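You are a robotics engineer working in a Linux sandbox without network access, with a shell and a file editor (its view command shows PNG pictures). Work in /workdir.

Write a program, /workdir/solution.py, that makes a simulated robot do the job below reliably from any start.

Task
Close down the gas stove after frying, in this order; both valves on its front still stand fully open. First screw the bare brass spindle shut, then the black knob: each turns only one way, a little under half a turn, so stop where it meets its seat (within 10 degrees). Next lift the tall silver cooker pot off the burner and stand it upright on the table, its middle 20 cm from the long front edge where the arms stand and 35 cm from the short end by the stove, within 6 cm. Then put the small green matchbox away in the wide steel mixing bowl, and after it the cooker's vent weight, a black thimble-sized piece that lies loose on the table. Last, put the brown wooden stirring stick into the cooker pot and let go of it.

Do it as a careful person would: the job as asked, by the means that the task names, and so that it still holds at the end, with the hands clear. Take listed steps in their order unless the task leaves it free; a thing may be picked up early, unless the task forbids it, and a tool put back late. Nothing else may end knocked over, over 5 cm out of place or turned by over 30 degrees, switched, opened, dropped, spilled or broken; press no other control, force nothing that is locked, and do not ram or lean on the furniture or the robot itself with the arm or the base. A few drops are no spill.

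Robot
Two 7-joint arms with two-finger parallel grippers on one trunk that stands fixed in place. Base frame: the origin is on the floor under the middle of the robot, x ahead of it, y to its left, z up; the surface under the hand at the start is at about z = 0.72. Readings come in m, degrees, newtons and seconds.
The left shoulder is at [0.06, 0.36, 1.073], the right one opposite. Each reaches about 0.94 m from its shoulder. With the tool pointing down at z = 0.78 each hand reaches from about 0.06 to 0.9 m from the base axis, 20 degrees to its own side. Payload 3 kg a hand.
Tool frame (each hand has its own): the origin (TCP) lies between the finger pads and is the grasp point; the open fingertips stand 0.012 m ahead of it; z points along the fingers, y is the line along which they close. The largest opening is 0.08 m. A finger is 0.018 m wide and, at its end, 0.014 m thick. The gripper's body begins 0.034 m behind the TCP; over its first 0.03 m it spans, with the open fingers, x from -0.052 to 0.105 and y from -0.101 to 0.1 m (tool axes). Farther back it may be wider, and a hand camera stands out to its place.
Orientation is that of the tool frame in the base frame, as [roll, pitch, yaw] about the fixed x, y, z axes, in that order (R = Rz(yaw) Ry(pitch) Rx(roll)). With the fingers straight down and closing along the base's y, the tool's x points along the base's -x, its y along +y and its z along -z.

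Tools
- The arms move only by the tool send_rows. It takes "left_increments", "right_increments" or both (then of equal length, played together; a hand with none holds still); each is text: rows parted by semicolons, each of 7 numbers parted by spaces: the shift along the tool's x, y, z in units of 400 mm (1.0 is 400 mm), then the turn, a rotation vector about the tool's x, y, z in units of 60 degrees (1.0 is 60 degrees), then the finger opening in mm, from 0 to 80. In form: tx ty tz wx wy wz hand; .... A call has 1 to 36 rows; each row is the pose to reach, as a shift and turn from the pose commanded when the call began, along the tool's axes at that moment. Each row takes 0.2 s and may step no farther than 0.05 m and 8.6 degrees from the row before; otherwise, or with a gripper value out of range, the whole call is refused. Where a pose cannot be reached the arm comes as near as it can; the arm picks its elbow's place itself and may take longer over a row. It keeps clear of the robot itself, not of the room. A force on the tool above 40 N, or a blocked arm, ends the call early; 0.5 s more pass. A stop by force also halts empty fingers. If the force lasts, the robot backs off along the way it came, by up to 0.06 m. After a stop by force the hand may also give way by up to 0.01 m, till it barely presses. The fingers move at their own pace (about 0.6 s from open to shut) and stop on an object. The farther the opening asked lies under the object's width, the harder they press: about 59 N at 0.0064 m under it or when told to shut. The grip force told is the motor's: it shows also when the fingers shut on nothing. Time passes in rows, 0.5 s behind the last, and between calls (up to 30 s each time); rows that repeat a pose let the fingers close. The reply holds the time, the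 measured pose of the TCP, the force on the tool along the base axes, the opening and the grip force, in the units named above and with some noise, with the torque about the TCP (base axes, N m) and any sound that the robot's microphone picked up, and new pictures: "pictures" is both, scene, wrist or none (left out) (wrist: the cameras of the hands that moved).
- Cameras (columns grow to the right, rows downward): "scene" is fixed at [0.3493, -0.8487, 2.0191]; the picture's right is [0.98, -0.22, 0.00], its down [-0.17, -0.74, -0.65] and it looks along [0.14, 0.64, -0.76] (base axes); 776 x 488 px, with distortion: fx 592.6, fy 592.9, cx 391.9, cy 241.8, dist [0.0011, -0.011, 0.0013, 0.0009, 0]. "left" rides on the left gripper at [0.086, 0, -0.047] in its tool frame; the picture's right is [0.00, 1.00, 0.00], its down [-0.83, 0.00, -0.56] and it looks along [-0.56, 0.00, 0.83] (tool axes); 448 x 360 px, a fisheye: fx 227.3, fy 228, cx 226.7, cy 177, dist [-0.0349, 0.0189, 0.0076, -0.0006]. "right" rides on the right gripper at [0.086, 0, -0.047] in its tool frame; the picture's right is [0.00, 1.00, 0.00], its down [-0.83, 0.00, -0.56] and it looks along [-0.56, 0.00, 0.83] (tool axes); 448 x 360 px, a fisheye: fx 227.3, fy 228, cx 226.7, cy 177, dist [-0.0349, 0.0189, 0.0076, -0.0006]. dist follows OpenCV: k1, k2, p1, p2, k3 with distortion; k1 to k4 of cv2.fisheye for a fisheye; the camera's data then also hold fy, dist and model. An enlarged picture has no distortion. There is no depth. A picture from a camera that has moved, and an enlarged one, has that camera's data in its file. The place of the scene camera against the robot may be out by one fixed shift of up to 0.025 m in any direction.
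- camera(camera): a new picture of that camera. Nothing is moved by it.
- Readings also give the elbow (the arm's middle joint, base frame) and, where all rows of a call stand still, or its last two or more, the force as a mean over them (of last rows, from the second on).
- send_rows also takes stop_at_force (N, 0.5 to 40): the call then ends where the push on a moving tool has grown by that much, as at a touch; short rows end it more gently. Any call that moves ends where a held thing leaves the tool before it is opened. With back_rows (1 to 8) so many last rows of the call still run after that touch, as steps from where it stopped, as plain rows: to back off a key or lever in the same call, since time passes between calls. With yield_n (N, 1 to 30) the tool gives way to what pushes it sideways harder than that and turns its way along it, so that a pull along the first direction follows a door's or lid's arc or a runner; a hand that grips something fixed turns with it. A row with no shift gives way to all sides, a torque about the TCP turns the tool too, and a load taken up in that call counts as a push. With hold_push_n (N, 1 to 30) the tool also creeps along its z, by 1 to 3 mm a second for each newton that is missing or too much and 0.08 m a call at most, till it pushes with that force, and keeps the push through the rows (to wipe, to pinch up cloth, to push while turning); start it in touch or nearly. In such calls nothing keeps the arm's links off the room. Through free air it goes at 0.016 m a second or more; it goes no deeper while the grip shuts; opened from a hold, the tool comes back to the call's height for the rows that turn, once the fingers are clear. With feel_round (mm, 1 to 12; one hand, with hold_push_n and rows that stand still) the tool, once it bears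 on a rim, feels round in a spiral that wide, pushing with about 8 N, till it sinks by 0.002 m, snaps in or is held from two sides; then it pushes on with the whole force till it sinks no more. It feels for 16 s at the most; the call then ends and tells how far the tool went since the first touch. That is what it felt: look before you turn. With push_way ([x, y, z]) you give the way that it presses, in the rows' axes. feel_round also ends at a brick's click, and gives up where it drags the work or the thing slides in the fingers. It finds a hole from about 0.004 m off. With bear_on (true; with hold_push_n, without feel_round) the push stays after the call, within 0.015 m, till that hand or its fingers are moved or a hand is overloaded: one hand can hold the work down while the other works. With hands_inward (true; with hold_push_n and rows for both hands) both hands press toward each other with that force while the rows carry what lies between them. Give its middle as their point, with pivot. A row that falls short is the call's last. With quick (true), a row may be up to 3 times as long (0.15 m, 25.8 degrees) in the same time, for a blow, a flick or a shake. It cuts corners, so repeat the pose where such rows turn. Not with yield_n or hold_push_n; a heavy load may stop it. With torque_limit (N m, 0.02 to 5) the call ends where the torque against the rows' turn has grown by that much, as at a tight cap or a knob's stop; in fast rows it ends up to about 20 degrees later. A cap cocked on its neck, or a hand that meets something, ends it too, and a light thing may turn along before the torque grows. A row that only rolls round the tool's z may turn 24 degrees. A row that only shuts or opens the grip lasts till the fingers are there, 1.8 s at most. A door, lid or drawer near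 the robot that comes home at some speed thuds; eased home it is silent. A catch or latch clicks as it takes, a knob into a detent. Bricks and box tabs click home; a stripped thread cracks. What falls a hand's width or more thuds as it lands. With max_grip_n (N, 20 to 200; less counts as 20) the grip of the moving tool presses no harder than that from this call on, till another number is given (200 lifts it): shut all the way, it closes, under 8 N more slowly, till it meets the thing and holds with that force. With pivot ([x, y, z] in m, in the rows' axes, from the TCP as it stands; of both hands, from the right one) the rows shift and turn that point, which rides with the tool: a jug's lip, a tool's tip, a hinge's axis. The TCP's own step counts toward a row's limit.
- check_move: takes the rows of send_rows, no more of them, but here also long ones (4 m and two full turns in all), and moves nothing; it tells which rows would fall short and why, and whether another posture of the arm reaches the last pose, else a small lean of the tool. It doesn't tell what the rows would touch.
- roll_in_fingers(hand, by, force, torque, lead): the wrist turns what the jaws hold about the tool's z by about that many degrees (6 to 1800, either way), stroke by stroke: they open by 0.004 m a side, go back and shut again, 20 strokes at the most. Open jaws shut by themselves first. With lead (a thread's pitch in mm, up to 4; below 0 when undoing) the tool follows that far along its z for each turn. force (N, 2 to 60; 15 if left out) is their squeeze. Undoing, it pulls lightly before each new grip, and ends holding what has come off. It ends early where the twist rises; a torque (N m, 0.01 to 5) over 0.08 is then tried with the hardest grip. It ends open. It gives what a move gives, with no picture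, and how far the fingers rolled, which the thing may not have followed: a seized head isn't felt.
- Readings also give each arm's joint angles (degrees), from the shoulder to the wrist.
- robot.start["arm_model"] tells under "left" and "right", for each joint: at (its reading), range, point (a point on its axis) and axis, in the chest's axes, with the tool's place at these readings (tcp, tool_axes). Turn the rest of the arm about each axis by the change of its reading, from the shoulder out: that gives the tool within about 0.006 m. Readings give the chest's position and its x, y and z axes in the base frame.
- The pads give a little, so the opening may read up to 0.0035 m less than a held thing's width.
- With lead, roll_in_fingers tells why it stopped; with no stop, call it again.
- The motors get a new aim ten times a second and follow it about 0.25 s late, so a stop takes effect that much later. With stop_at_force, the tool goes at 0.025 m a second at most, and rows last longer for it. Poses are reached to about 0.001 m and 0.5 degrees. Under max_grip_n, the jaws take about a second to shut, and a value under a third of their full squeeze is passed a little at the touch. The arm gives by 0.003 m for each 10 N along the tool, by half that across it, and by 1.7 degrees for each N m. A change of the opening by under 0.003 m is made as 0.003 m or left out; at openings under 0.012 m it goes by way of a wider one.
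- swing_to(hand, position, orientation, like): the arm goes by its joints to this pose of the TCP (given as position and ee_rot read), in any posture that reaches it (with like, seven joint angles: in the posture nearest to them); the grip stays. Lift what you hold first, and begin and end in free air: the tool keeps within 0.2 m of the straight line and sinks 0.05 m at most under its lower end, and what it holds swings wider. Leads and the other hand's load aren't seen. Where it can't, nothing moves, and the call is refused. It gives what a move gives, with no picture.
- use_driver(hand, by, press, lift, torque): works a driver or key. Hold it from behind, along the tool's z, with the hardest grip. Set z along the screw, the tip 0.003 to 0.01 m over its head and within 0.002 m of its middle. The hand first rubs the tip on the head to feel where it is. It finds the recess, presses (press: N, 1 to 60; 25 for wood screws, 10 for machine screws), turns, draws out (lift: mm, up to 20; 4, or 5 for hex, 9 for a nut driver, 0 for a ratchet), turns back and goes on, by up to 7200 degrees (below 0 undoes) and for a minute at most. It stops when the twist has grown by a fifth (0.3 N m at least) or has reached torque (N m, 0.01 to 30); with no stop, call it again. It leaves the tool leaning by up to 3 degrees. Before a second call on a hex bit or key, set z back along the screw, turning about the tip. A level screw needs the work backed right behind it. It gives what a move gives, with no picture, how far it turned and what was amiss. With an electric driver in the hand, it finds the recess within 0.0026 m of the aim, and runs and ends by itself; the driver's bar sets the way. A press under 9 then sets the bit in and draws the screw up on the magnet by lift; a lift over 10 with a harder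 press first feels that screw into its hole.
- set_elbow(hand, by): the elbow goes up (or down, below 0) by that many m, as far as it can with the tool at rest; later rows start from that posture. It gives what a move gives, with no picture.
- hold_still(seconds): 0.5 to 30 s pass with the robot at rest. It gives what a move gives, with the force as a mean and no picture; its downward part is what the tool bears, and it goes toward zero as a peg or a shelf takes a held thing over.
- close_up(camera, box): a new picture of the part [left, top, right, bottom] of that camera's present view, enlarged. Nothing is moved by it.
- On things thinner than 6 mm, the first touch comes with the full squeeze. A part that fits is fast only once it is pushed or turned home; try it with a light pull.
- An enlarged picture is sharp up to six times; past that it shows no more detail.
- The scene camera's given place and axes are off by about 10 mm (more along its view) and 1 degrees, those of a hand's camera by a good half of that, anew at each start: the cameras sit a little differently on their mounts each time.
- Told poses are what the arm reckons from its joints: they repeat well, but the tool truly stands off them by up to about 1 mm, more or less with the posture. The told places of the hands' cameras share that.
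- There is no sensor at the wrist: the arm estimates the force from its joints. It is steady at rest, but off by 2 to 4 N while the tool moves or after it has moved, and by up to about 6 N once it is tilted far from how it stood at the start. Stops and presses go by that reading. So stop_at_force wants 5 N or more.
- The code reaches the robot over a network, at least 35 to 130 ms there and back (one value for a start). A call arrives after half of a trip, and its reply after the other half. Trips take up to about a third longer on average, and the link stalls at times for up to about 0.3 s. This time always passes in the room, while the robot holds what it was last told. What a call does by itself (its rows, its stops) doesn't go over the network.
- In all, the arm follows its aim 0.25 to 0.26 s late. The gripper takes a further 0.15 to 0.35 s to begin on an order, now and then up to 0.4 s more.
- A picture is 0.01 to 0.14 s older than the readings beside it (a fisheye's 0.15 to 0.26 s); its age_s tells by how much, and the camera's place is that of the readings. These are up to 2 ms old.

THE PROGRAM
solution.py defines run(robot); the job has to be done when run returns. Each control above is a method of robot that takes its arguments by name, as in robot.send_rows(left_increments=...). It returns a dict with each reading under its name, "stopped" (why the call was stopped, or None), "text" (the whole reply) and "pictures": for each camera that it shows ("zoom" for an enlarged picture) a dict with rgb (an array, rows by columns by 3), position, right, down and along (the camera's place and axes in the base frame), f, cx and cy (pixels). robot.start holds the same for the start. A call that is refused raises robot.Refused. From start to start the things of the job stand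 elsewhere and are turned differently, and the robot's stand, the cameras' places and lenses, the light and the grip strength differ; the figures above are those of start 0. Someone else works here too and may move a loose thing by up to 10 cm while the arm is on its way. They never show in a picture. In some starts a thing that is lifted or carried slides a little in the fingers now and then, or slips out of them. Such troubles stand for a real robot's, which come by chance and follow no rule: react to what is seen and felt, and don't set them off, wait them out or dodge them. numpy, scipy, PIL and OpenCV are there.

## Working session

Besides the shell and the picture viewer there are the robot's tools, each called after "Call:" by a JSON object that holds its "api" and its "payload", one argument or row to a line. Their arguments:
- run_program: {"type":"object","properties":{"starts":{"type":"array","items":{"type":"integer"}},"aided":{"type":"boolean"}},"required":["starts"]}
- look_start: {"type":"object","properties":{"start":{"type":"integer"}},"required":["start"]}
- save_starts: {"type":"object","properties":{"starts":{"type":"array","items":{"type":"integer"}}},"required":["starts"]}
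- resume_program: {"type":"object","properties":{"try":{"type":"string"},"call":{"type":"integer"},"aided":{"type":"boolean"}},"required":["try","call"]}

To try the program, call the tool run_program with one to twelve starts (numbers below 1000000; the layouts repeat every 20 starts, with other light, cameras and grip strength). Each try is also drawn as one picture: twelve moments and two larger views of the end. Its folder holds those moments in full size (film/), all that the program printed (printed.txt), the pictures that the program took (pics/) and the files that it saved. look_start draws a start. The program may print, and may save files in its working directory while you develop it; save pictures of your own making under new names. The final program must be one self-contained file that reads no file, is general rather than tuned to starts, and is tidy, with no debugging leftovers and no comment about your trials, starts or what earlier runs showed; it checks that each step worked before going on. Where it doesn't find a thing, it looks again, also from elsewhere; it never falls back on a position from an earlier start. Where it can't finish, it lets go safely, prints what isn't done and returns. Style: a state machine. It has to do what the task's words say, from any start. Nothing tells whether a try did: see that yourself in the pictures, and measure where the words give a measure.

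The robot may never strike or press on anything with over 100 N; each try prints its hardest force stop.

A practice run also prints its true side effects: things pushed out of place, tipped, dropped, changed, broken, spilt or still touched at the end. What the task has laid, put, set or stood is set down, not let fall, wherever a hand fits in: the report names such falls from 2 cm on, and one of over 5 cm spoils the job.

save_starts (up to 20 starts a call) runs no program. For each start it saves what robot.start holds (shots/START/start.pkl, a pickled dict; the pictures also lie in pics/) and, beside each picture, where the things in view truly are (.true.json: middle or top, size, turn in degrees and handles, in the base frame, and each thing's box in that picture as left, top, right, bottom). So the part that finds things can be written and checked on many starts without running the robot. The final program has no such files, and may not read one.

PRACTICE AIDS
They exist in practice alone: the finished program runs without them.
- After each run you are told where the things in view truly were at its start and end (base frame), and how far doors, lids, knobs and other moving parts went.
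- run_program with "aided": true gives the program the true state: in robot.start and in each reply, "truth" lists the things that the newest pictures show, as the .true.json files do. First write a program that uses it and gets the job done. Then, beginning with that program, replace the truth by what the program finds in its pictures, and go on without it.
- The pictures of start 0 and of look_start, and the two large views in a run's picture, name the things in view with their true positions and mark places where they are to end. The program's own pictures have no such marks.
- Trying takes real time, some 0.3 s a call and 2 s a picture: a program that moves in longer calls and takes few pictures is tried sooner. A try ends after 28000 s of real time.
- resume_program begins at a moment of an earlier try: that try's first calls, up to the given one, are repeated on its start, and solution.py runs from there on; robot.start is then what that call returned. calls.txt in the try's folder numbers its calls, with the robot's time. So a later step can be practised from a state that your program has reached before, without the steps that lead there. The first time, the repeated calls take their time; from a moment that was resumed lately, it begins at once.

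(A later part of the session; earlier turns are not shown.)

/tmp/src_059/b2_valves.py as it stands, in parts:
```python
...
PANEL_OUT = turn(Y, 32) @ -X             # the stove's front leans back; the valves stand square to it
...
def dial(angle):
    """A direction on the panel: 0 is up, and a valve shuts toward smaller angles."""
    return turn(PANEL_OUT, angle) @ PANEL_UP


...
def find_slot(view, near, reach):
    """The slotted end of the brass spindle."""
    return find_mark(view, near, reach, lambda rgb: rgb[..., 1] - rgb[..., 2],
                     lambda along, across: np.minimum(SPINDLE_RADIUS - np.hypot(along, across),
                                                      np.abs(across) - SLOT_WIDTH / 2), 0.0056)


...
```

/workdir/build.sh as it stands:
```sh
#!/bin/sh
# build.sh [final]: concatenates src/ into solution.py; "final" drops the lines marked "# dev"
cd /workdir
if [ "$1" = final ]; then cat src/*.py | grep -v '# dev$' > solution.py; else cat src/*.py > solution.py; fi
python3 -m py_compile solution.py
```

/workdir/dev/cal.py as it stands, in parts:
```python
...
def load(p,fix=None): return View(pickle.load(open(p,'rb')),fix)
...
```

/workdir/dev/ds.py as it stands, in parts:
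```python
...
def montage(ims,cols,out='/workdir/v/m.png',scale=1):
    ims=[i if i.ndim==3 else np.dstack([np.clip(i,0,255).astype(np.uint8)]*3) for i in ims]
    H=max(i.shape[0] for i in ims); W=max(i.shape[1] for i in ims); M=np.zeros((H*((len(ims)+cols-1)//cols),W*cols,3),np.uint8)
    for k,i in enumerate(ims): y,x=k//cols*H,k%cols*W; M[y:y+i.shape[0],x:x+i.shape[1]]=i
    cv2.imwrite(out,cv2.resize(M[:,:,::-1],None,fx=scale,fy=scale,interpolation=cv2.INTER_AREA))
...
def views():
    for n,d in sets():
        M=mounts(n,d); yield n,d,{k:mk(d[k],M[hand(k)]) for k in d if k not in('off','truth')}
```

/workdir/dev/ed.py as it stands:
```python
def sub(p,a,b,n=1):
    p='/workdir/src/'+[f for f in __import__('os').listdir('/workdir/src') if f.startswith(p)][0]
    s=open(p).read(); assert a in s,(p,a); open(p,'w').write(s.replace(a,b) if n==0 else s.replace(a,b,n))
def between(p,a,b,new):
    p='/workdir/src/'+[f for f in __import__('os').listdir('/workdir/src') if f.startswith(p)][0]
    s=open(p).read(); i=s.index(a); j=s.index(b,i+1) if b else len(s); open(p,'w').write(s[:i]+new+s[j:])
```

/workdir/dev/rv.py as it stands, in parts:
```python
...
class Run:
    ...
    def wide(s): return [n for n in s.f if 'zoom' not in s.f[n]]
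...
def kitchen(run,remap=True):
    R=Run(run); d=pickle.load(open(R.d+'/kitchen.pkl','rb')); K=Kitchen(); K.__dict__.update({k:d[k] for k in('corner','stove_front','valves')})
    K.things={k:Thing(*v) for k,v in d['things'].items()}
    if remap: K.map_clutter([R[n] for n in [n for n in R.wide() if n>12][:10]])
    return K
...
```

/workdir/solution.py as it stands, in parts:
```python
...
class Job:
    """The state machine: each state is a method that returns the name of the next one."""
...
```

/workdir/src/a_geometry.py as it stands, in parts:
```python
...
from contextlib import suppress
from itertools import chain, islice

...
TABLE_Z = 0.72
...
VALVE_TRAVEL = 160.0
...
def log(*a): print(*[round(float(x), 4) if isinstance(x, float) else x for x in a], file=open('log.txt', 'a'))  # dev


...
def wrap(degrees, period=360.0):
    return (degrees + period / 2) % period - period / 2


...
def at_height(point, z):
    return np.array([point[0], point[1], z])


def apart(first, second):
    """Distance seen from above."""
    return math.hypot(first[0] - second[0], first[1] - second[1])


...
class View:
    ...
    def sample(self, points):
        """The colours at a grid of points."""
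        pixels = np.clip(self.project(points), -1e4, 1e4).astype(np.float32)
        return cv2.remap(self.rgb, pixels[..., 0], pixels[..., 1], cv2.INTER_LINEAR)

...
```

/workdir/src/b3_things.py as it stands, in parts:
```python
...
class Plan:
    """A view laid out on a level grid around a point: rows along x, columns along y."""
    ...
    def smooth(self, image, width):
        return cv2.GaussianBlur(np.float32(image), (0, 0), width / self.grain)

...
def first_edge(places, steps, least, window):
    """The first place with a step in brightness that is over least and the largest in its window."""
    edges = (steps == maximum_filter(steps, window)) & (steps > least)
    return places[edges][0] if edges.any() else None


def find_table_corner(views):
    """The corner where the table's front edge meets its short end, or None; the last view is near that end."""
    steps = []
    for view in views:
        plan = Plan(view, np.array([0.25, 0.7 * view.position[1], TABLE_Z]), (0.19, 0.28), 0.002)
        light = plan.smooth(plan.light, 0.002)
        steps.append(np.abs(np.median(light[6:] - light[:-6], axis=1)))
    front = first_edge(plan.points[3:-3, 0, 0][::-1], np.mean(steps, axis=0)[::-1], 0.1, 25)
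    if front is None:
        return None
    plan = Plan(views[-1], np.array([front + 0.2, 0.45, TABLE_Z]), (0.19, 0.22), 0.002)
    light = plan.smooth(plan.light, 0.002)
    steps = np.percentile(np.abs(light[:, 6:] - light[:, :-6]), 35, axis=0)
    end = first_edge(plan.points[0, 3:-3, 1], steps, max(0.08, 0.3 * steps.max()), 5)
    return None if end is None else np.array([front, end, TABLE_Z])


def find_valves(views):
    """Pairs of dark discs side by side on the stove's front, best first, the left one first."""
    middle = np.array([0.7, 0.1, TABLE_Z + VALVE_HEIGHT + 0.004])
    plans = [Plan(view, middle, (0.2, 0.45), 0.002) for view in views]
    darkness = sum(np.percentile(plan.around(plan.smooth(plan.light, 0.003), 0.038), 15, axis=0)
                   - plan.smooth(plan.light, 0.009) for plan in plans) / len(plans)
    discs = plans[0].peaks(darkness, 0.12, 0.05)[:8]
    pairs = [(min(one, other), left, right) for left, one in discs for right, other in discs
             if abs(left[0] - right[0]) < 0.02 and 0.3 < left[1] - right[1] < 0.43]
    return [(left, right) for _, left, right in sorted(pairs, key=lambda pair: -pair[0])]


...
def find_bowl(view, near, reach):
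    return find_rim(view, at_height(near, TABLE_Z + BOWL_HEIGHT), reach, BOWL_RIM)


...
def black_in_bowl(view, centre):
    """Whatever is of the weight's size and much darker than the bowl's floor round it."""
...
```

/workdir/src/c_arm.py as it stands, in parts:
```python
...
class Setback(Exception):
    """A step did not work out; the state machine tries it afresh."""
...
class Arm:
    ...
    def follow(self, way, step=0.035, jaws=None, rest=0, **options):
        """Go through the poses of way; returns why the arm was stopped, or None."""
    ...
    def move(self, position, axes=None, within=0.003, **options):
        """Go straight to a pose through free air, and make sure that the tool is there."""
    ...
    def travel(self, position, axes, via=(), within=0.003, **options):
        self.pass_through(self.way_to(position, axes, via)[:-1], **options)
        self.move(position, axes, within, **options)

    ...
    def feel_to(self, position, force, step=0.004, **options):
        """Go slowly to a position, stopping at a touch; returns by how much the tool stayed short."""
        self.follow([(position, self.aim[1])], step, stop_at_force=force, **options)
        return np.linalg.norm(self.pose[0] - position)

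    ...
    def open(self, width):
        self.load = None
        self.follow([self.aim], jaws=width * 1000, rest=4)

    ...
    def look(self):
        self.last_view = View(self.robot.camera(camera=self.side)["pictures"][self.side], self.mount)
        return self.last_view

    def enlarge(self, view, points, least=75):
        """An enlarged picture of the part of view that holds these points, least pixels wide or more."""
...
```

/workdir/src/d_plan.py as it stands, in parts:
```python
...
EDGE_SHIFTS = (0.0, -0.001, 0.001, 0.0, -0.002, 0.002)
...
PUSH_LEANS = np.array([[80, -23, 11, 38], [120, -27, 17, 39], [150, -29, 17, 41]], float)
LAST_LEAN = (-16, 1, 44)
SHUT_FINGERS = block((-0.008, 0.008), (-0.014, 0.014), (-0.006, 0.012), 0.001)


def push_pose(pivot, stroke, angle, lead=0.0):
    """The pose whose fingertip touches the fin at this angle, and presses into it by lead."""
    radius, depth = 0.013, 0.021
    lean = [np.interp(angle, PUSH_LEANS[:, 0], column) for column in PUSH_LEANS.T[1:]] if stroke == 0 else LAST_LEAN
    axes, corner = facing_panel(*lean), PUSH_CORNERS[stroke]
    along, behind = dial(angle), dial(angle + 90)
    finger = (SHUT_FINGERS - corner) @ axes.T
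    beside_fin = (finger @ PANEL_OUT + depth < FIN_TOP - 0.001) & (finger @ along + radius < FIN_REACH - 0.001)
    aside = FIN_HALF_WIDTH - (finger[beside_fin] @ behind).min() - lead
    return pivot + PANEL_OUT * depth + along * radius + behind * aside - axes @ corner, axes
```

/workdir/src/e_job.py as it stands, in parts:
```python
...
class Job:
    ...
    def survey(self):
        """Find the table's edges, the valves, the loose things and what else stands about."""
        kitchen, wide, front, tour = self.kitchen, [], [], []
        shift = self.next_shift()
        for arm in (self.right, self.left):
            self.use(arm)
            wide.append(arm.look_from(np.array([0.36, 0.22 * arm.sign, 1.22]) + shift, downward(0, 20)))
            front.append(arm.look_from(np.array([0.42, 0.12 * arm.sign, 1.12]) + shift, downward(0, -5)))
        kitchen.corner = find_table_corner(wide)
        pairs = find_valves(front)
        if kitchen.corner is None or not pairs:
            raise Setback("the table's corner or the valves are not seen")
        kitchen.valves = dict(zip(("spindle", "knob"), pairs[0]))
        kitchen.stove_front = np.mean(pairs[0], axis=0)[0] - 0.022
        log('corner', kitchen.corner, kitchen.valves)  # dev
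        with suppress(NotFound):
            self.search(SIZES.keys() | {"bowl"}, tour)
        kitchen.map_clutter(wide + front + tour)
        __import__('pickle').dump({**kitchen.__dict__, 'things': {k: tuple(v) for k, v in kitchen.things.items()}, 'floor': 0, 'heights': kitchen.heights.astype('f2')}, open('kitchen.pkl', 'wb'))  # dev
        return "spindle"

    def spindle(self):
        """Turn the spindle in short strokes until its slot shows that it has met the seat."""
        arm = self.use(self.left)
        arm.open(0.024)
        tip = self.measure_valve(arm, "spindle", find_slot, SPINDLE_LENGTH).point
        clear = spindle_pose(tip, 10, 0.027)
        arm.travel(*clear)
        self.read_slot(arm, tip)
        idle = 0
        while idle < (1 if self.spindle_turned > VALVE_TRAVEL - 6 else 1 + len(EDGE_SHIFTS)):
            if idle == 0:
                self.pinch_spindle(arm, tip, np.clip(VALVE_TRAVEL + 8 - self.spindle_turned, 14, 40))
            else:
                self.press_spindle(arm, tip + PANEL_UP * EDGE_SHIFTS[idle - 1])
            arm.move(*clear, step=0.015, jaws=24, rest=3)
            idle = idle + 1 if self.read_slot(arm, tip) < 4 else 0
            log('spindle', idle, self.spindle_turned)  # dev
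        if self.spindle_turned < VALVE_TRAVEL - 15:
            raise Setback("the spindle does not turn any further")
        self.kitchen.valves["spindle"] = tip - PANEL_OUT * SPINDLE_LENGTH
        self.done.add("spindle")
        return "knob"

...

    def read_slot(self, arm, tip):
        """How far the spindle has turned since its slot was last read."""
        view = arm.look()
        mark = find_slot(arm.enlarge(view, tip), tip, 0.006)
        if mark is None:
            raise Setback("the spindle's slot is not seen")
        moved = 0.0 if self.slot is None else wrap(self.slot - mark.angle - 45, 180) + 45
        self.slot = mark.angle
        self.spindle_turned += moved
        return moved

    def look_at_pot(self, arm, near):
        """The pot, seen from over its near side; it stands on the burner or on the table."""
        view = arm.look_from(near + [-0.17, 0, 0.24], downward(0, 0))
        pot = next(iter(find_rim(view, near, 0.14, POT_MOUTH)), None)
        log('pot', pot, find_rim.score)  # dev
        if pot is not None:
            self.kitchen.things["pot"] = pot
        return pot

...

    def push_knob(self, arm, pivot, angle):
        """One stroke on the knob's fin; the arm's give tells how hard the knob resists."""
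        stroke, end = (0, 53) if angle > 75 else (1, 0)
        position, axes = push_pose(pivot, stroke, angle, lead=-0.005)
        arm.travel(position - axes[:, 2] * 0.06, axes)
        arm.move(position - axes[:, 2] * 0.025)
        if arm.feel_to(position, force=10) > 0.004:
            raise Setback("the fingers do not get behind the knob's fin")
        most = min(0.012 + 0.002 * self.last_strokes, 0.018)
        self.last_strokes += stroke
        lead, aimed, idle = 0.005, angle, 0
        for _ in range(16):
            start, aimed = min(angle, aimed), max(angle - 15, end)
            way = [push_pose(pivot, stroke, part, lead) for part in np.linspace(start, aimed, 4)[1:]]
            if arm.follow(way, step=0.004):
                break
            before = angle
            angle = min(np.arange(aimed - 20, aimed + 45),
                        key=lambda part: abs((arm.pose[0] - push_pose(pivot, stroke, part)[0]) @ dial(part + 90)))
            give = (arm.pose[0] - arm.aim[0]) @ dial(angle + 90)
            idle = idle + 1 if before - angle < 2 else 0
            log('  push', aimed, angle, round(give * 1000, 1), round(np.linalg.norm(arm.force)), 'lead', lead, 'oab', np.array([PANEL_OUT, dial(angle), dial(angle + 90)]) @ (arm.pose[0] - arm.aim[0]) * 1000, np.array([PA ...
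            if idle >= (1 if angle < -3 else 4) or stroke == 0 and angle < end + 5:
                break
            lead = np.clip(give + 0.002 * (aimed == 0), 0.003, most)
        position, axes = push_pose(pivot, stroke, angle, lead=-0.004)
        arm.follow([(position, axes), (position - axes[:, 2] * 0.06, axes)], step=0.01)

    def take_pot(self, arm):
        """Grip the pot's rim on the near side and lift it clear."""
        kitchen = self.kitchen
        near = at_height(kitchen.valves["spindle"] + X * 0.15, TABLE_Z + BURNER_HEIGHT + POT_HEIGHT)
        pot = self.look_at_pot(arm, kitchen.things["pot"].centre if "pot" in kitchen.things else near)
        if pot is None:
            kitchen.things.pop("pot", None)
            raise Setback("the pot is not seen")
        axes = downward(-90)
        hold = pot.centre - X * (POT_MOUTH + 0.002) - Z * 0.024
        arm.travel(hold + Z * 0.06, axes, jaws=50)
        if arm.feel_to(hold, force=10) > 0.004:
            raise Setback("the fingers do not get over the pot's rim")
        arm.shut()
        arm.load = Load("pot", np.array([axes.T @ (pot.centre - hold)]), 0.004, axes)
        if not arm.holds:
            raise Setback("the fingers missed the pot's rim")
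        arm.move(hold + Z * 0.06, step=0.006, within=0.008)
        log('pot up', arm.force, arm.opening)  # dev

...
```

```bash
cd /workdir && python3 - <<'EOF'
import glob,re
for d in sorted(glob.glob('runs/0[4-6][0-9]_*')):
    try: t=open(d+'/log.txt').read().split('STATE knob')[0]
    except: continue
    if '  press' not in t or 'STATE calibrate' not in t: continue
    out=[];kind='P';last=0
    for l in t.splitlines():
        if l.startswith('  press'):
            p=l.split(); kind=('x' if 'stopped' in l else 'e')+f'({p[1]})'
        if l.startswith('spindle '):
            v=float(l.split()[2]); out.append(f'{kind}{v-last:+.0f}'); last=v; kind='P'
        if l.startswith('SETBACK'): out.append('|')
    print(d[5:],' '.join(out))
EOF
cat > /tmp/t3.py <<'EOF'
exec(open('/workdir/dev/rv.py').read())
res=pickle.load(open('/tmp/surveys.pkl','rb'))
rows=[];ims=[]
for name,true,vs in res:
    steps={};pl=[]
    for view in (vs[0],vs[2]):
        plan = Plan(view, np.array([0.25, 0.7 * view.position[1], TABLE_Z]), (0.19, 0.28), 0.002); pl.append(view.sample(plan.points)[::-1,::-1])
        light = plan.smooth(plan.light, 0.002); d=light[6:] - light[:-6]
        rgb=np.log(plan.smooth(plan.rgb,0.002)); c=np.abs(rgb[6:]-rgb[:-6]).max(-1)
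        steps.setdefault('d',[]).append(d); steps.setdefault('c',[]).append(c)
    xs=plan.points[3:-3,0,0]
    near=np.abs(xs-true[0])<0.012; out={}
    D=np.hstack(steps['d']);C=np.hstack(steps['c'])
    for k,st in dict(old=np.mean([np.abs(np.median(d,1)) for d in steps['d']],0),both=np.abs(np.median(D,1)),mn=np.min([np.abs(np.median(d,1)) for d in steps['d']],0),
                     c35=np.percentile(C,35,axis=1),c50=np.percentile(C,50,axis=1),a35=np.percentile(np.abs(D),35,axis=1),a50=np.percentile(np.abs(D),50,axis=1)).items():
        f=xs>true[0]+0.02
        out[k]=(st[near].max(),st[f].max(),st.max(),xs[f][st[f].argmax()]-true[0])
    rows.append(out); ims.append((out['old'][0],out['old'][1],name,np.vstack(pl)))
for k in rows[0]:
    a=np.array([r[k] for r in rows]); i=np.argsort(a[:,1])[-3:]
    print(k,'true min',np.sort(a[:,0])[:4].round(2),'false max',a[i,1].round(3),'at',a[i,3].round(3),'ratio',np.sort(a[:,0]/a[:,1])[:3].round(1))
sel=sorted(ims,key=lambda i:i[0])[:2]+sorted(ims,key=lambda i:-i[1])[:2]; print([s[2] for s in sel])
montage([s[3] for s in sel],4)
EOF
python3 /tmp/t3.py
```

```text
049_start101 P+33 P+35 P+3 e(-11)+19 P+34 P+36 P+0
049_start105 P+31 P+36 P+3 x(-2)+10 P+26 P+33 P+20 P+0
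049_start18 P+34 P+36 P+0 e(-11)+19 P+34 P+37 P+0
050_start101 P+33 P+35 P+3 e(-11)+19 P+32 P+38 P+1
050_start18 P+35 P+35 P+0 e(-11)+14 P+38 P+38 P+0
050_start9 P+34 P+35 P+2 e(-11)+19 P+34 P+35 P+0
053_start201 P+34 P+35 P+2 x(-8)+16 P+36 P+36 P+1
053_start206 P+33 P+37 P+1 x(-5)+13 P+37 P+37 P+2
053_start212 P+33 P+35 P+2 e(-11)+19 P+33 P+37 P+1
053_start213 P+32 P+35 P+3 x(-8)+16 P+34 P+38 P+1
053_start215 P+33 P+34 P+4 P-1 e(-2)+0 x(7)+0 x(1)+6 P+29 P+35 P+20 P+0
053_start217 P+33 P+35 P+2 e(-11)+19 P+34 P+36 P+1
056_start222 P+34 P+37 P+0 x(4)+4 P+31 P+37 P+17 P+0
056_start223 P+33 P+35 P+3 e(-11)+19 P+32 P+37 P+1
056_start226 P+35 P+36 P+0 x(-8)+16 P+38 P+35 P+0
056_start228 P+35 P+36 P+0 e(-11)+19 P+35 P+35 P+0
059_start235 P+33 P+36 P+2 e(-11)+16 P+36 P+36 P+1
059_start258 P+36 P+35 P+0 x(-2)+11 P+40 P+38 P+0
059_start278 P+32 P+35 P+4 P+0 e(-11)+18 P+33 P+37 P+2
060_start301 P+34 P+36 P+1 e(-11)+19 P+34 P+37 P-1
060_start302 P+32 P+36 P+1 e(-11)+2 e(-2)-1 e(-11)+20 P+32 P+37 P+0
060_start303 P+31 P+36 P+3 x(10)+0 e(1)-1 e(-11)+19 P+33 P+37 P+2
060_start305 P+33 P+35 P+3 e(-11)+19 P+32 P+36 P+1
060_start306 P+31 P+36 P+4 P+0 e(-11)+18 P+31 P+22 P+19 P+0
060_start309 P+33 P+36 P+2 e(-11)+18 P+34 P+35 P+2
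060_start312 P+32 P+36 P+3 e(-11)+18 P+31 P+37 P+3
060_start318 P+30 P+36 P+5 P+0 x(10)+0 x(7)+1 x(7)+2 x(7)+3 e(10)+0 x(10)+0 | P+21 P+25 P+36 P+1
old true min [0.17 0.23 0.28 0.31] false max [0.081 0.087 0.091] at [0.021 0.021 0.021] ratio [4.3 7.1 9.2]
both true min [0.22 0.26 0.29 0.33] false max [0.081 0.087 0.091] at [0.021 0.021 0.021] ratio [ 5.4 11.2 11.8]
mn true min [0.1  0.18 0.22 0.27] false max [0.079 0.086 0.09 ] at [0.021 0.021 0.021] ratio [ 2.5  6.  10.5]
c35 true min [0.17 0.23 0.25 0.29] false max [0.071 0.084 0.086] at [0.021 0.021 0.021] ratio [3.6 5.2 5.5]
c50 true min [0.26 0.31 0.32 0.36] false max [0.092 0.102 0.106] at [0.099 0.021 0.021] ratio [3.6 4.2 4.9]
a35 true min [0.15 0.21 0.22 0.26] false max [0.067 0.072 0.076] at [0.021 0.021 0.021] ratio [3.7 5.5 5.8]
a50 true min [0.24 0.28 0.29 0.33] false max [0.083 0.092 0.096] at [0.021 0.021 0.021] ratio [3.9 4.4 5.5]
['056_start231', '060_start308', '050_start0', '049_start0']
```

View /workdir/v/m.png

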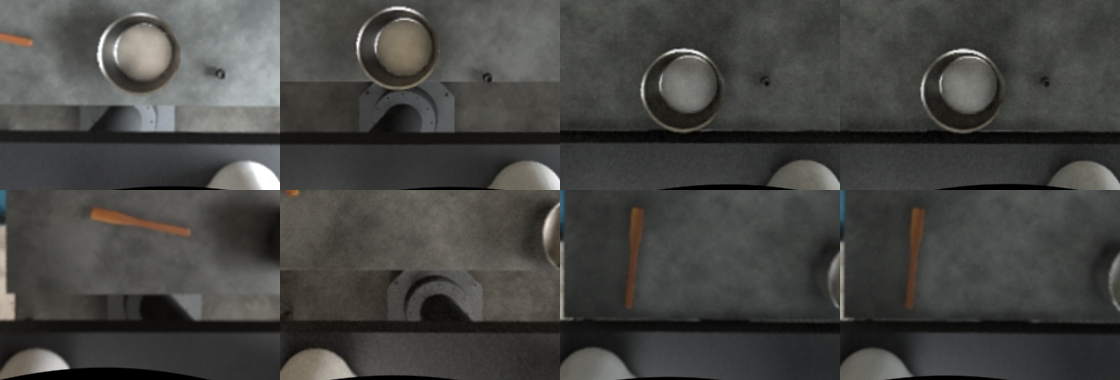

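```bash
cd /workdir && sed -n '/STATE knob/,/STATE make_room/p' runs/060_start301/log.txt | grep -v -e '^park' -e valve | cut -c1-120 | awk '/^  push/{printf "%s/%s/%s/%s ",$2,$3,$4,$5; next} {print "\n"$0}' | head -40; cat > /tmp/t1.py <<'EOF'
exec(open('/workdir/dev/rv.py').read())
R=Run('060_start306')
c=np.array([0.26,-0.195,0.782])
ims=[]
for n in R.wide():
    v=R[n]
    if apart(v.position,c)<0.12 and 0.9<v.position[2]<1.0:
        b=find_bowl(v,c,0.05)
        if b:
            print(n,black_in_bowl(v,b[0].centre),black_in_bowl.score)
            p=Plan(v,at_height(c,0.734),0.08,0.0005); ims.append(v.sample(p.points))
montage(ims[-4:],4)
EOF
python3 /tmp/t1.py | cut -c1-100
```

```text
STATE knob

knob 160.0 [ 0.6679 -0.0928  0.7854]
145.0/145.0/5.1/11 130.0/131.0/5.4/12 116.0/119.0/6.3/12 104.0/105.0/6.4/13 90.0/92.0/6.8/15 77.0/78.0/7.2/14 63.0/67.0/8.3/19 53/65/10.9/23 53/44/8.7/16 
knob 67.0 [ 0.6693 -0.0925  0.7837]
52.0/50.0/4.3/9 35.0/42.0/5.9/12 27.0/29.0/6.3/12 14.0/23.0/8.3/15 8.0/21.0/11.1/20 6.0/11.0/12.3/24 0/6/13.4/26 0/6/13.2/25 0/6/13.2/25 0/6/13.2/25 0/5/13.1/25 
knob 24.0 [ 0.6685 -0.0931  0.7849]
9.0/11.0/5.4/8 0/9/7.5/11 0/6/10.8/20 0/4/13.7/25 0/3/14.7/26 0/3/14.7/26 0/3/14.7/26 0/3/14.7/26 
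knob 23.0 [ 0.6687 -0.093   0.7845]
8.0/9.0/5.3/9 0/8/7.0/13 0/5/10.2/18 0/3/12.8/23 0/1/15.0/28 0/-1/15.7/30 0/-1/15.7/30 0/-1/15.7/30 0/-1/15.7/30 0/-2/15.6/30 
knob 22.5 [ 0.6691 -0.093   0.7843]
7.5/7.5/4.9/10 0/6/6.3/13 0/4/9.3/17 0/2/11.6/23 0/-2/13.2/27 0/-4/14.3/29 0/-4/15.4/30 
SETBACK knob the knob is not shut yet

STATE knob

knob 22.5 [ 0.6686 -0.0932  0.7847]
7.5/7.5/5.1/11 0/7/6.6/13 0/6/10.0/19 0/4/12.8/24 0/-3/14.0/26 0/-12/13.1/26 0/-12/12.3/25 
knob 0.0 [ 0.6687 -0.0937  0.7849]

STATE make_room
263 [] 0.08673532
271 [] 0.2162633
275 [Thing(centre=array([ 0.272, -0.206,  0.734]), heading=0.0, offset=0.0)] 0.8863078
289 [] 0.34657124
296 [] 0.4137832
300 [] 0.58733165
```

View /workdir/v/m.png

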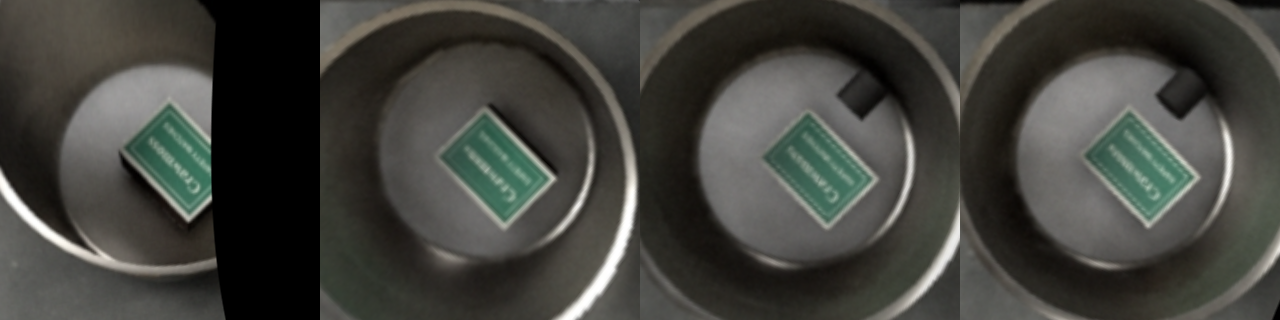

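```bash
cd /workdir && python3 - <<'EOF'
import glob,re
from collections import Counter
C=Counter()
for d in sorted(glob.glob('runs/0[4-6][0-9]_*')):
    try: t=open(d+'/log.txt').read()
    except: continue
    if 'STATE knob' not in t or 'STATE calibrate' not in t: continue
    t=t.split('STATE knob',1)[1].split('STATE make_room')[0]
    out=[];f=0;n=0
    for l in t.splitlines():
        if l.startswith('  push'): f=max(f,float(l.split()[4]))
        if l.startswith('stop'): out.append('STOP')
        if l.startswith('knob '):
            out.append((f'[{f:.0f}N] ' if f else '')+l.split()[1]); f=0; n+=1
        if l.startswith('SETBACK'): out.append('|')
    C[n]+=1
    if n>3: print(d[5:],' '.join(out))
print(C)
EOF
sed -n '/STATE knob/,/STATE make_room/p' runs/060_start301/log.txt | grep -e '  push' -e '^knob' | sed -n '33,62p' | cut -c1-130
```

```text
056_start228 160.0 [17N] 63.0 [25N] 25.0 [28N] 0.0
059_start258 160.0 [23N] 60.0 [27N] 31.0 [30N] 27.0 [33N] 0.0
060_start301 160.0 [23N] 67.0 [26N] 24.0 [26N] 23.0 [30N] 22.5 | [30N] 22.5 [26N] 0.0
Counter({3: 56, 4: 1, 5: 1, 7: 1})
  push 8.0 9.0 5.3 9 lead 0.005 oab [ 0.3291 -0.4982  5.3274] [-5.4268 -3.1346  6.7738]
  push 0 8 7.0 13 lead 0.0053 oab [ 0.2973 -0.3382  7.0361] [-6.4232 -2.8215 10.3938]
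  push 0 5 10.2 18 lead 0.009 oab [ 0.0747 -0.4052 10.2034] [-8.4904 -0.5295 15.6055]
  push 0 3 12.8 23 lead 0.0122 oab [ 0.2018 -0.2298 12.8262] [-9.879  -0.7751 20.4686]
  push 0 1 15.0 28 lead 0.0148 oab [ 0.3078 -0.4689 15.0298] [-13.4619  -0.3475  25.1099]
  push 0 -1 15.7 30 lead 0.016 oab [ 0.3926 -1.0579 15.6771] [-14.1509  -1.4141  26.8794]
  push 0 -1 15.7 30 lead 0.016 oab [ 0.4774 -1.1109 15.6762] [-14.0661  -1.467   26.8785]
  push 0 -1 15.7 30 lead 0.016 oab [ 0.4774 -1.1109 15.6762] [-13.9813  -1.52    26.8776]
  push 0 -1 15.7 30 lead 0.016 oab [ 0.4774 -1.1109 15.6762] [-14.0131  -1.3822  26.88  ]
  push 0 -2 15.6 30 lead 0.016 oab [ 0.5622 -1.4338 15.5526] [-13.7587  -2.0065  26.7463]
knob 22.5 [ 0.6691 -0.093   0.7843]
  push 7.5 7.5 4.9 10 lead 0.005 oab [-0.1838 -1.5507  4.9427] [-5.7026 -1.2031  8.7317]
  push 0 6 6.3 13 lead 0.0049 oab [-0.1308 -1.5553  6.3348] [-6.5293 -1.412  10.7062]
  push 0 4 9.3 17 lead 0.0083 oab [ 0.06   -1.4504  9.2533] [-7.6317 -1.7178 15.257 ]
  push 0 2 11.6 23 lead 0.0113 oab [ 0.166  -1.5185 11.6082] [-11.5537  -1.7607  19.7735]
  push 0 -2 13.2 27 lead 0.0136 oab [ 0.431  -1.9621 13.2427] [-12.6243  -3.6569  23.2866]
  push 0 -4 14.3 29 lead 0.0152 oab [ 0.484  -2.4176 14.3037] [-13.1013  -4.483   25.9505]
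  push 0 -4 15.4 30 lead 0.0163 oab [ 0.484  -2.4916 15.3622] [-12.1157  -3.1535  26.8454]
knob 22.5 [ 0.6686 -0.0932  0.7847]
  push 7.5 7.5 5.1 11 lead 0.005 oab [0.384  0.0519 5.0771] [-3.4447 -1.367  10.1654]
  push 0 7 6.6 13 lead 0.0051 oab [0.437  0.1732 6.6428] [-3.9641 -1.4871 12.0712]
  push 0 6 10.0 19 lead 0.0086 oab [0.5641 0.7991 9.951 ] [-5.5965 -1.2496 17.8283]
  push 0 4 12.8 24 lead 0.012 oab [ 0.6701  0.8165 12.7624] [-8.2467  0.8355 22.5968]
  push 0 -3 14.0 26 lead 0.0148 oab [ 0.9244 -0.025  14.0176] [-7.3989  0.2574 24.8475]
  push 0 -12 13.1 26 lead 0.016 oab [ 0.6381 -0.7873 13.077 ] [-7.6005 -1.424  24.438 ]
  push 0 -12 12.3 25 lead 0.0151 oab [ 0.6381 -0.6125 12.2547] [-7.7701 -1.154  23.6775]
knob 0.0 [ 0.6687 -0.0937  0.7849]
```

```bash
cd /workdir && cat > /tmp/e.py <<'EOF'
exec(open('/workdir/dev/ed.py').read())
between('b3','def find_table_corner','def find_valves','''def find_table_corner(views):
    """The corner where the table's front edge meets its short end, or None; the last view is near that end."""
    plans = [Plan(view, np.array([0.25, 0.7 * view.position[1], TABLE_Z]), (0.19, 0.28), 0.002) for view in views]
    light = np.hstack([plan.smooth(plan.light, 0.002) for plan in plans])
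    steps = np.abs(np.median(light[6:] - light[:-6], axis=1))
    front = first_edge(plans[0].points[3:-3, 0, 0][::-1], steps[::-1], 0.1, 25)
    if front is None:
        return None
    plan = Plan(views[-1], np.array([front + 0.2, 0.45, TABLE_Z]), (0.19, 0.22), 0.002)
    colour = np.log(plan.smooth(plan.rgb, 0.002))
    steps = np.percentile(np.abs(colour[:, 6:] - colour[:, :-6]).max(axis=-1), 35, axis=0)
    end = first_edge(plan.points[0, 3:-3, 1], steps, max(0.12, 0.6 * steps.max()), 5)
    return None if end is None else np.array([front, end, TABLE_Z])


''')
sub('b3','"""The first place with a step in brightness that is over least','"""The first place with a step that is over least')
sub('e','''        kitchen.valves = dict(zip(("spindle", "knob"), pairs[0]))
''','''        kitchen.valves = dict(zip(("spindle", "knob"), pairs[0]))
        if not 0.1 < kitchen.corner[1] - kitchen.valves["spindle"][1] < 0.25:
            raise Setback("what was taken for the table's end is not beside the stove")
''')
between('e','        idle = 0\n        while idle','            if idle == 0:','''        idle, stuck_at = 0, self.spindle_turned
        while idle < (1 if self.spindle_turned > VALVE_TRAVEL - 6 else 1 + len(EDGE_SHIFTS)):
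''')
sub('e','''            idle = idle + 1 if self.read_slot(arm, tip) < 4 else 0
''','''            self.read_slot(arm, tip)
            idle, stuck_at = (idle + 1, stuck_at) if self.spindle_turned < stuck_at + 4 else (0, self.spindle_turned)
''')
between('e','    def read_slot','    def look_at_pot','''    def read_slot(self, arm, tip):
        """Add up how far the spindle has turned, from the slot in its end."""
        view = arm.look()
        mark = find_slot(arm.enlarge(view, tip), tip, 0.006)
        if mark is None:
            raise Setback("the spindle's slot is not seen")
        if self.slot is not None:
            self.spindle_turned += wrap(self.slot - mark.angle - 45, 180) + 45
        self.slot = mark.angle

''')
sub('d','''def push_pose(pivot, stroke, angle, lead=0.0):
    """The pose whose fingertip touches the fin at this angle, and presses into it by lead."""
    radius, depth = 0.013, 0.021
''','''def push_pose(pivot, stroke, radius, angle, lead=0.0):
    """The pose whose fingertip touches the fin at this radius and angle, and presses into it by lead."""
''')
sub('d','''finger @ PANEL_OUT + depth <''','''finger @ PANEL_OUT + PUSH_HEIGHT <''')
sub('d','''PANEL_OUT * depth + along''','''PANEL_OUT * PUSH_HEIGHT + along''')
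sub('d','''LAST_LEAN = (-16, 1, 44)
''','''LAST_LEAN = (-16, 1, 44)
PUSH_HEIGHT = 0.021
PUSH_RADII = (0.013, 0.0145, 0.0155)     # further out gives more leverage, but less hold
''')
between('e','    def push_knob','    def take_pot','''    def push_knob(self, arm, pivot, angle):
        """One stroke on the knob's fin; the arm's give tells how hard the knob resists."""
        stroke, end = (0, 53) if angle > 75 else (1, 0)
        pose = partial(push_pose, pivot, stroke, PUSH_RADII[self.last_strokes % len(PUSH_RADII)])
        position, axes = pose(angle, lead=-0.005)
        arm.travel(position - axes[:, 2] * 0.06, axes)
        arm.move(position - axes[:, 2] * 0.025)
        if arm.feel_to(position, force=10) > 0.004:
            raise Setback("the fingers do not get behind the knob's fin")
        most = min(0.012 + 0.002 * self.last_strokes, 0.018)
        self.last_strokes += stroke
        lead, aimed, idle = 0.005, angle, 0
        for _ in range(16):
            start, aimed = min(angle, aimed), max(angle - 15, end)
            if arm.follow([pose(part, lead) for part in np.linspace(start, aimed, 4)[1:]], step=0.004):
                break
            before = angle
            angle = min(np.arange(aimed - 20, aimed + 45),
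                        key=lambda part: abs((arm.pose[0] - pose(part)[0]) @ dial(part + 90)))
            give = (arm.pose[0] - arm.aim[0]) @ dial(angle + 90)
            idle = idle + 1 if before - angle < 2 else 0
            log('  push', aimed, angle, round(give * 1000, 1), round(np.linalg.norm(arm.force)), 'lead', lead, 'oab', np.array([PANEL_OUT, dial(angle), dial(angle + 90)]) @ (arm.pose[0] - arm.aim[0]) * 1000, np.array([PANEL_OUT, dial(angle), dial(angle + 90)]) @ arm.force)  # dev
            if idle >= (1 if angle < -3 else 4) or stroke == 0 and angle < end + 5:
                break
            lead = np.clip(give + 0.002 * (aimed == 0), 0.003, most)
        position, axes = pose(angle, lead=-0.004)
        arm.follow([(position, axes), (position - axes[:, 2] * 0.06, axes)], step=0.01)

''')
sub('a','from itertools','from functools import partial\nfrom itertools')
EOF
python3 /tmp/e.py && ./build.sh && cat > /tmp/t3.py <<'EOF'
exec(open('/workdir/dev/rv.py').read())
res=pickle.load(open('/tmp/surveys.pkl','rb'))
e=np.array([find_table_corner([vs[0],vs[2]])[:2]-true for name,true,vs in res]); print(e.min(0),e.max(0))
EOF
python3 /tmp/t3.py; ls dev; awk '{print $1,$2,$4}' runs/060_start301/calls.txt | sed -n '75,135p' | tr '\n' ';'
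```

```text
[-0.011 -0.007] [-0.001  0.007]
base.py
cal.py
clr.py
clr2.py
clr3.py
ds.py
e1.py
e10.py
e11.py
e12.py
e13.py
e14.py
e15.py
e2.py
e3.py
e4.py
e5.py
e6.py
e7.py
e8.py
e9.py
e_head.py
ed.py
fing.py
geo.py
geo2.py
geo3.py
kin.py
kin2.py
lay.py
lg.sh
push.py
push2.py
push3.py
rank.pkl
rv.py
t1.py
t2.py
t3.py
t4.py
t5.py
t6.py
t7.py
t8.py
t9.py
t_bag.py
t_false.py
t_rank.py
t_room.py
t_tumble.py
t_tumble2.py
t_tumble3.py
t_tumble4.py
75 125.5 send_rows;76 127.5 send_rows;77 130.1 send_rows;78 130.2 camera;79 130.3 close_up;80 133.0 send_rows;81 134.0 send_rows;82 135.3 send_rows;83 136.7 send_rows;84 137.9 send_rows;85 139.1 send_rows;86 140.1 send_rows;87 141.1 send_rows;88 142.1 send_rows;89 143.0 send_rows;90 144.0 send_rows;91 145.0 send_rows;92 146.0 send_rows;93 147.0 send_rows;94 147.9 send_rows;95 148.9 send_rows;96 149.9 send_rows;97 150.9 send_rows;98 152.5 send_rows;99 154.4 send_rows;100 154.5 camera;101 154.6 close_up;102 157.0 send_rows;103 159.6 send_rows;104 161.7 send_rows;105 163.7 send_rows;106 166.3 send_rows;107 166.4 camera;108 166.5 close_up;109 169.0 send_rows;110 171.6 send_rows;111 173.8 send_rows;112 175.7 send_rows;113 178.3 send_rows;114 178.4 camera;115 178.5 close_up;116 180.8 send_rows;117 183.4 send_rows;118 185.6 send_rows;119 187.6 send_rows;120 189.4 send_rows;121 189.4 camera;122 189.5 close_up;123 194.4 send_rows;124 198.2 send_rows;125 203.3 send_rows;126 203.4 camera;127 203.5 close_up;128 206.2 send_rows;129 206.2 camera;130 206.3 close_up;131 209.6 send_rows;132 211.2 send_rows;133 212.1 send_rows;134 214.1 send_rows;135 215.7 send_rows;
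```

```bash
cd /workdir && for s in 060_start301 059_start258; do awk '$4=="camera"{printf "%s ",$1}' runs/$s/calls.txt | cut -c1-200; echo; done; cat > dev/hook.py <<'EOF'
# usage: hook.py RUN 'python lines using job'
import sys,subprocess
exec(open('/workdir/dev/rv.py').read())
R=Run(sys.argv[1]); d=pickle.load(open(R.d+'/kitchen.pkl','rb'))
subprocess.run(['/workdir/build.sh'])
body='\n'.join('    '+l for l in sys.argv[2].split('\n'))
open('/workdir/solution.py','a').write(f'''

def run(robot):
    job = Job(robot)
    job.left.mount = np.array({R.mount['left'].tolist()}); job.right.mount = np.array({R.mount['right'].tolist()})
    K = job.kitchen; K.corner = np.array({d['corner'].tolist()}); K.stove_front = {float(d['stove_front'])}
    K.valves = {{k: np.array(v) for k, v in { {k:v.tolist() for k,v in d['valves'].items()} }.items()}}
{body}
''')
EOF
python3 dev/hook.py 060_start301 'job.last_strokes=1; job.right.jaws=0
try: job.knob()
except Setback as e: print(e)'; tail -8 solution.py | cut -c1-150
```

```text
3 8 12 14 17 19 21 32 37 40 43 46 50 53 57 64 71 78 100 107 114 121 126 129 146 149 168 171 187 190 208 211 228 231 246 249 252 258 261 264 274 282 285 305 309 312 316 321 328 333 338 342 347 351 359 

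3 8 12 14 17 19 21 32 36 39 42 45 49 52 56 63 70 77 97 104 111 118 123 126 143 146 164 167 184 187 204 207 210 214 217 220 228 235 238 257 261 264 268 274 281 286 290 298 302 309 313 318 323 330 334 3

def run(robot):
    job = Job(robot)
    job.left.mount = np.array([-0.0016795040274551652, 0.000681062419579484, -0.002492881040440549, -0.004370826823333067, -0.0037583933449202582, 0.0
    K = job.kitchen; K.corner = np.array([0.1760000000000001, 0.42600000000000016, 0.72]); K.stove_front = 0.6500000000000001
    K.valves = {k: np.array(v) for k, v in {'spindle': [0.6720000000000002, 0.2780000000000006, 0.792], 'knob': [0.6720000000000002, -0.08999999999999
    job.last_strokes=1; job.right.jaws=0
    try: job.knob()
    except Setback as e: print(e)
```

Call:
{"api": "resume_program", "payload": {
  "try": "060_start301",
  "call": 166
}}

```text
start 301: the program ran to its end; ended at 291 s after 23 calls; force stops 0; side effects: none; picture: runs/061_start301/film.png
truly, at the start (base frame, m): brass gas spindle middle [0.661, 0.272, 0.795], turned to 160.0 degrees (shut 0.0, open 160.0); black gas knob middle [0.661, -0.092, 0.795], turned to 160.0 degrees (shut 0.0, open 160.0); pressure cooker pot middle [0.833, 0.253, 0.913], turned -90.0 degrees; cooking table top [0.535, -0.316, 0.72], turned -90.0 degrees; matchbox middle [0.572, 0.228, 0.727], turned -42.0 degrees; steel mixing bowl middle [0.332, -0.146, 0.751], turned 29.0 degrees; cooker vent weight middle [0.407, -0.288, 0.729], turned 47.0 degrees; wooden stirring stick middle [0.248, 0.229, 0.724], turned -34.0 degrees; blue jar lid middle [0.598, -0.189, 0.838], turned -90.0 degrees; power key middle [0.694, -0.147, 0.898], slid to -0.0 (shut 0.0, open 0.002)
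truly, at the end (base frame, m): brass gas spindle middle [0.661, 0.272, 0.795], turned to 0.0 degrees (shut 0.0, open 160.0); black gas knob middle [0.661, -0.092, 0.795], turned to 0.0 degrees (shut 0.0, open 160.0); pressure cooker pot middle [0.833, 0.253, 0.913], turned -90.0 degrees; cooking table top [0.535, -0.316, 0.72], turned -90.0 degrees; matchbox middle [0.572, 0.228, 0.727], turned -42.0 degrees; steel mixing bowl middle [0.332, -0.146, 0.751], turned 29.0 degrees; cooker vent weight middle [0.407, -0.288, 0.729], turned 47.0 degrees; wooden stirring stick middle [0.248, 0.229, 0.724], turned -34.0 degrees; minus key middle [0.709, -0.017, 0.9], slid to -0.0 (shut 0.0, open 0.002); plus key middle [0.703, -0.107, 0.9], slid to -0.0 (shut 0.0, open 0.002); power key middle [0.694, -0.147, 0.898], slid to -0.0 (shut 0.0, open 0.002); blue jar lid middle [0.598, -0.189, 0.838], turned -90.0 degrees; eggshell half middle [0.623, -0.041, 0.732], turned -40.0 degrees; eggshell half middle [0.576, -0.061, 0.732], turned 110.0 degrees; eggshell half middle [0.616, -0.084, 0.732], turned 10.0 degrees; eggshell half middle [0.563, -0.107, 0.732], turned 160.0 degrees
truly, parts that move: brass gas spindle turns from 0 (shut) to 160 (open) degrees: 160 at the start, -0 to 160 on the way, 0 at the end; black gas knob turns from 0 (shut) to 160 (open) degrees: 160 at the start, -0 to 160 on the way, 0 at the end; power key slides from 0 (shut) to 2 (open) mm: -0 at the start, -0 to -0 on the way, -0 at the end; plus key slides from 0 (shut) to 2 (open) mm: -0 at the start, -0 to -0 on the way, -0 at the end; minus key slides from 0 (shut) to 2 (open) mm: -0 at the start, -0 to -0 on the way, -0 at the end; matchbox tray slides from 0 (shut) to 36 (open) mm: 0 at the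 start, 0 to 0 on the way, 0 at the end
```

```bash
cd /workdir && cat runs/061_start301/log.txt | cut -c1-130; python3 dev/hook.py 059_start258 'job.last_strokes=2; job.right.jaws=0
try: job.knob()
except Setback as e: print(e)'
```

```text
valve knob [ 0.6506 -0.0885  0.808 ] 0.0002 [23, 24]
knob 23.5 [ 0.669  -0.0928  0.7846]
  push 8.5 10.5 5.5 14 lead 0.005 oab [ 0.2356 -0.2128  5.4961] [-9.5501 -3.6841 10.1412]
  push 0 9 7.8 18 lead 0.0055 oab [0.3416 0.0196 7.7976] [-10.6524  -3.6521  13.538 ]
  push 0 2 10.4 23 lead 0.0098 oab [ 0.3309  0.4664 10.3962] [-12.953   -1.3862  18.9599]
  push 0 -8 10.4 20 lead 0.0124 oab [ 0.4049 -0.0932 10.3929] [-10.1335  -3.1017  16.7312]
  push 0 -8 10.2 22 lead 0.0124 oab [ 0.4049 -0.0649 10.1916] [-11.978   -1.9494  18.5088]
valve knob [ 0.6506 -0.0932  0.8091] 0.0001 [0, 0]
knob 0.0 [ 0.6685 -0.0932  0.7849]
```

Call:
{"api": "resume_program", "payload": {
  "try": "059_start258",
  "call": 162
}}

```text
start 258: the program ran to its end; ended at 282 s after 23 calls; force stops 1, the hardest at 40 N; side effects: none; picture: runs/062_start258/film.png
truly, at the start (base frame, m): brass gas spindle middle [0.661, 0.272, 0.795], turned to 160.0 degrees (shut 0.0, open 160.0); black gas knob middle [0.661, -0.092, 0.795], turned to 160.0 degrees (shut 0.0, open 160.0); pressure cooker pot middle [0.833, 0.253, 0.913], turned -90.0 degrees; cooking table top [0.535, -0.316, 0.72], turned -90.0 degrees; matchbox middle [0.572, 0.228, 0.727], turned -42.0 degrees; steel mixing bowl middle [0.28, -0.371, 0.751], turned 90.0 degrees; cooker vent weight middle [0.469, -0.473, 0.729], turned 102.0 degrees; wooden stirring stick middle [0.452, 0.157, 0.724], turned -94.0 degrees; power key middle [0.694, -0.147,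 0.898], slid to -0.0 (shut 0.0, open 0.002); plus key middle [0.703, -0.107, 0.9], slid to -0.0 (shut 0.0, open 0.002); egg middle [0.823, -0.102, 0.927], turned 169.0 degrees; minus key middle [0.709, -0.017, 0.9], slid to -0.0 (shut 0.0, open 0.002); blue jar lid middle [0.598, -0.189, 0.838], turned -90.0 degrees; spent match middle [0.706, 0.221, 0.826], turned 47.0 degrees; spent match middle [0.719, 0.198, 0.826], turned 42.0 degrees; egg middle [0.83, -0.048, 0.927], turned 22.0 degrees
truly, at the end (base frame, m): brass gas spindle middle [0.661, 0.271, 0.795], turned to 0.0 degrees (shut 0.0, open 160.0); black gas knob middle [0.661, -0.093, 0.795], turned to 0.0 degrees (shut 0.0, open 160.0); pressure cooker pot middle [0.833, 0.253, 0.913], turned -90.0 degrees; cooking table top [0.535, -0.316, 0.72], turned -90.0 degrees; matchbox middle [0.572, 0.228, 0.727], turned -42.0 degrees; steel mixing bowl middle [0.28, -0.371, 0.751], turned 90.0 degrees; cooker vent weight middle [0.469, -0.473, 0.729], turned 102.0 degrees; wooden stirring stick middle [0.452, 0.157, 0.724], turned -94.0 degrees; minus key middle [0.709, -0.017, 0.9], slid to -0.0 (shut 0.0, open 0.002); plus key middle [0.703, -0.107, 0.9], slid to -0.0 (shut 0.0, open 0.002); power key middle [0.694, -0.147, 0.898], slid to -0.0 (shut 0.0, open 0.002); blue jar lid middle [0.598, -0.189, 0.838], turned -90.0 degrees; eggshell half middle [0.623, -0.041, 0.732], turned -40.0 degrees; eggshell half middle [0.576, -0.061, 0.732], turned 110.0 degrees; eggshell half middle [0.616, -0.084, 0.732], turned 10.0 degrees; eggshell half middle [0.563, -0.107, 0.732], turned 160.0 degrees
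truly, parts that move: brass gas spindle turns from 0 (shut) to 160 (open) degrees: 160 at the start, -0 to 160 on the way, 0 at the end; black gas knob turns from 0 (shut) to 160 (open) degrees: 160 at the start, -0 to 160 on the way, 0 at the end; power key slides from 0 (shut) to 2 (open) mm: -0 at the start, -0 to -0 on the way, -0 at the end; plus key slides from 0 (shut) to 2 (open) mm: -0 at the start, -0 to -0 on the way, -0 at the end; minus key slides from 0 (shut) to 2 (open) mm: -0 at the start, -0 to -0 on the way, -0 at the end; matchbox tray slides from 0 (shut) to 36 (open) mm: 0 at the start, 0 to 0 on the way, 0 at the end
```

```bash
cd /workdir && cat runs/062_start258/log.txt | cut -c1-130; ./build.sh
```

```text
valve knob [ 0.6526 -0.0886  0.8096] 0.0005 [31, 31]
knob 31.0 [ 0.6713 -0.0942  0.7868]
  push 16.0 23.0 6.8 15 lead 0.005 oab [0.6982 0.0003 6.7654] [-1.2396 -1.3801 14.3826]
  push 8.0 17.0 9.1 19 lead 0.0068 oab [0.7829 0.2292 9.1227] [-3.8896 -1.0751 18.4192]
  push 2.0 6.0 10.2 18 lead 0.0091 oab [ 0.8569  0.7722 10.1543] [-3.2963 -1.165  17.7188]
  push 0 -6 8.6 16 lead 0.0102 oab [1.037  0.3603 8.6393] [-3.3284 -1.6731 15.5101]
  push 0 -6 8.9 18 lead 0.0106 oab [1.037  0.3305 8.9229] [-4.1658 -1.6613 17.0196]
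valve knob [ 0.6541 -0.0937  0.811 ] 0.0002 [0, 0]
knob 0.0 [ 0.672  -0.0937  0.7868]
```

```bash
cd /workdir && sed -i 's/if self.spindle_turned < VALVE_TRAVEL - 15:/if self.spindle_turned < VALVE_TRAVEL - 9:/' src/e_job.py && ./build.sh && tail -3 solution.py && grep -h '^spindle [0-9]' runs/05[3-9]_*/log.txt runs/060_*/log.txt | awk '$3>145{print int($3)}' | sort -n | uniq -c | tr '\n' ' '; grep -h -e 'grasp weight' -e '^down' runs/060_start318/log.txt | cut -c1-130
```

```text
def run(robot):
    Job(robot).run()
      1 146       1 157       5 158      28 159      42 160      14 161 down 0.0017 [ 0.1 -0.5  2.2]
down 0.0009 [ 1.6 -0.7  0.3]
grasp weight right [ 0.4676 -0.474   0.7364] [(4.21, 'r', True), (4.31, 'r', False), (4.31, 'r', False)] -15 -21
down 0.0026 [-1.   0.   0.4]
down 0.0014 [-0.9 -0.4  0.3]
```

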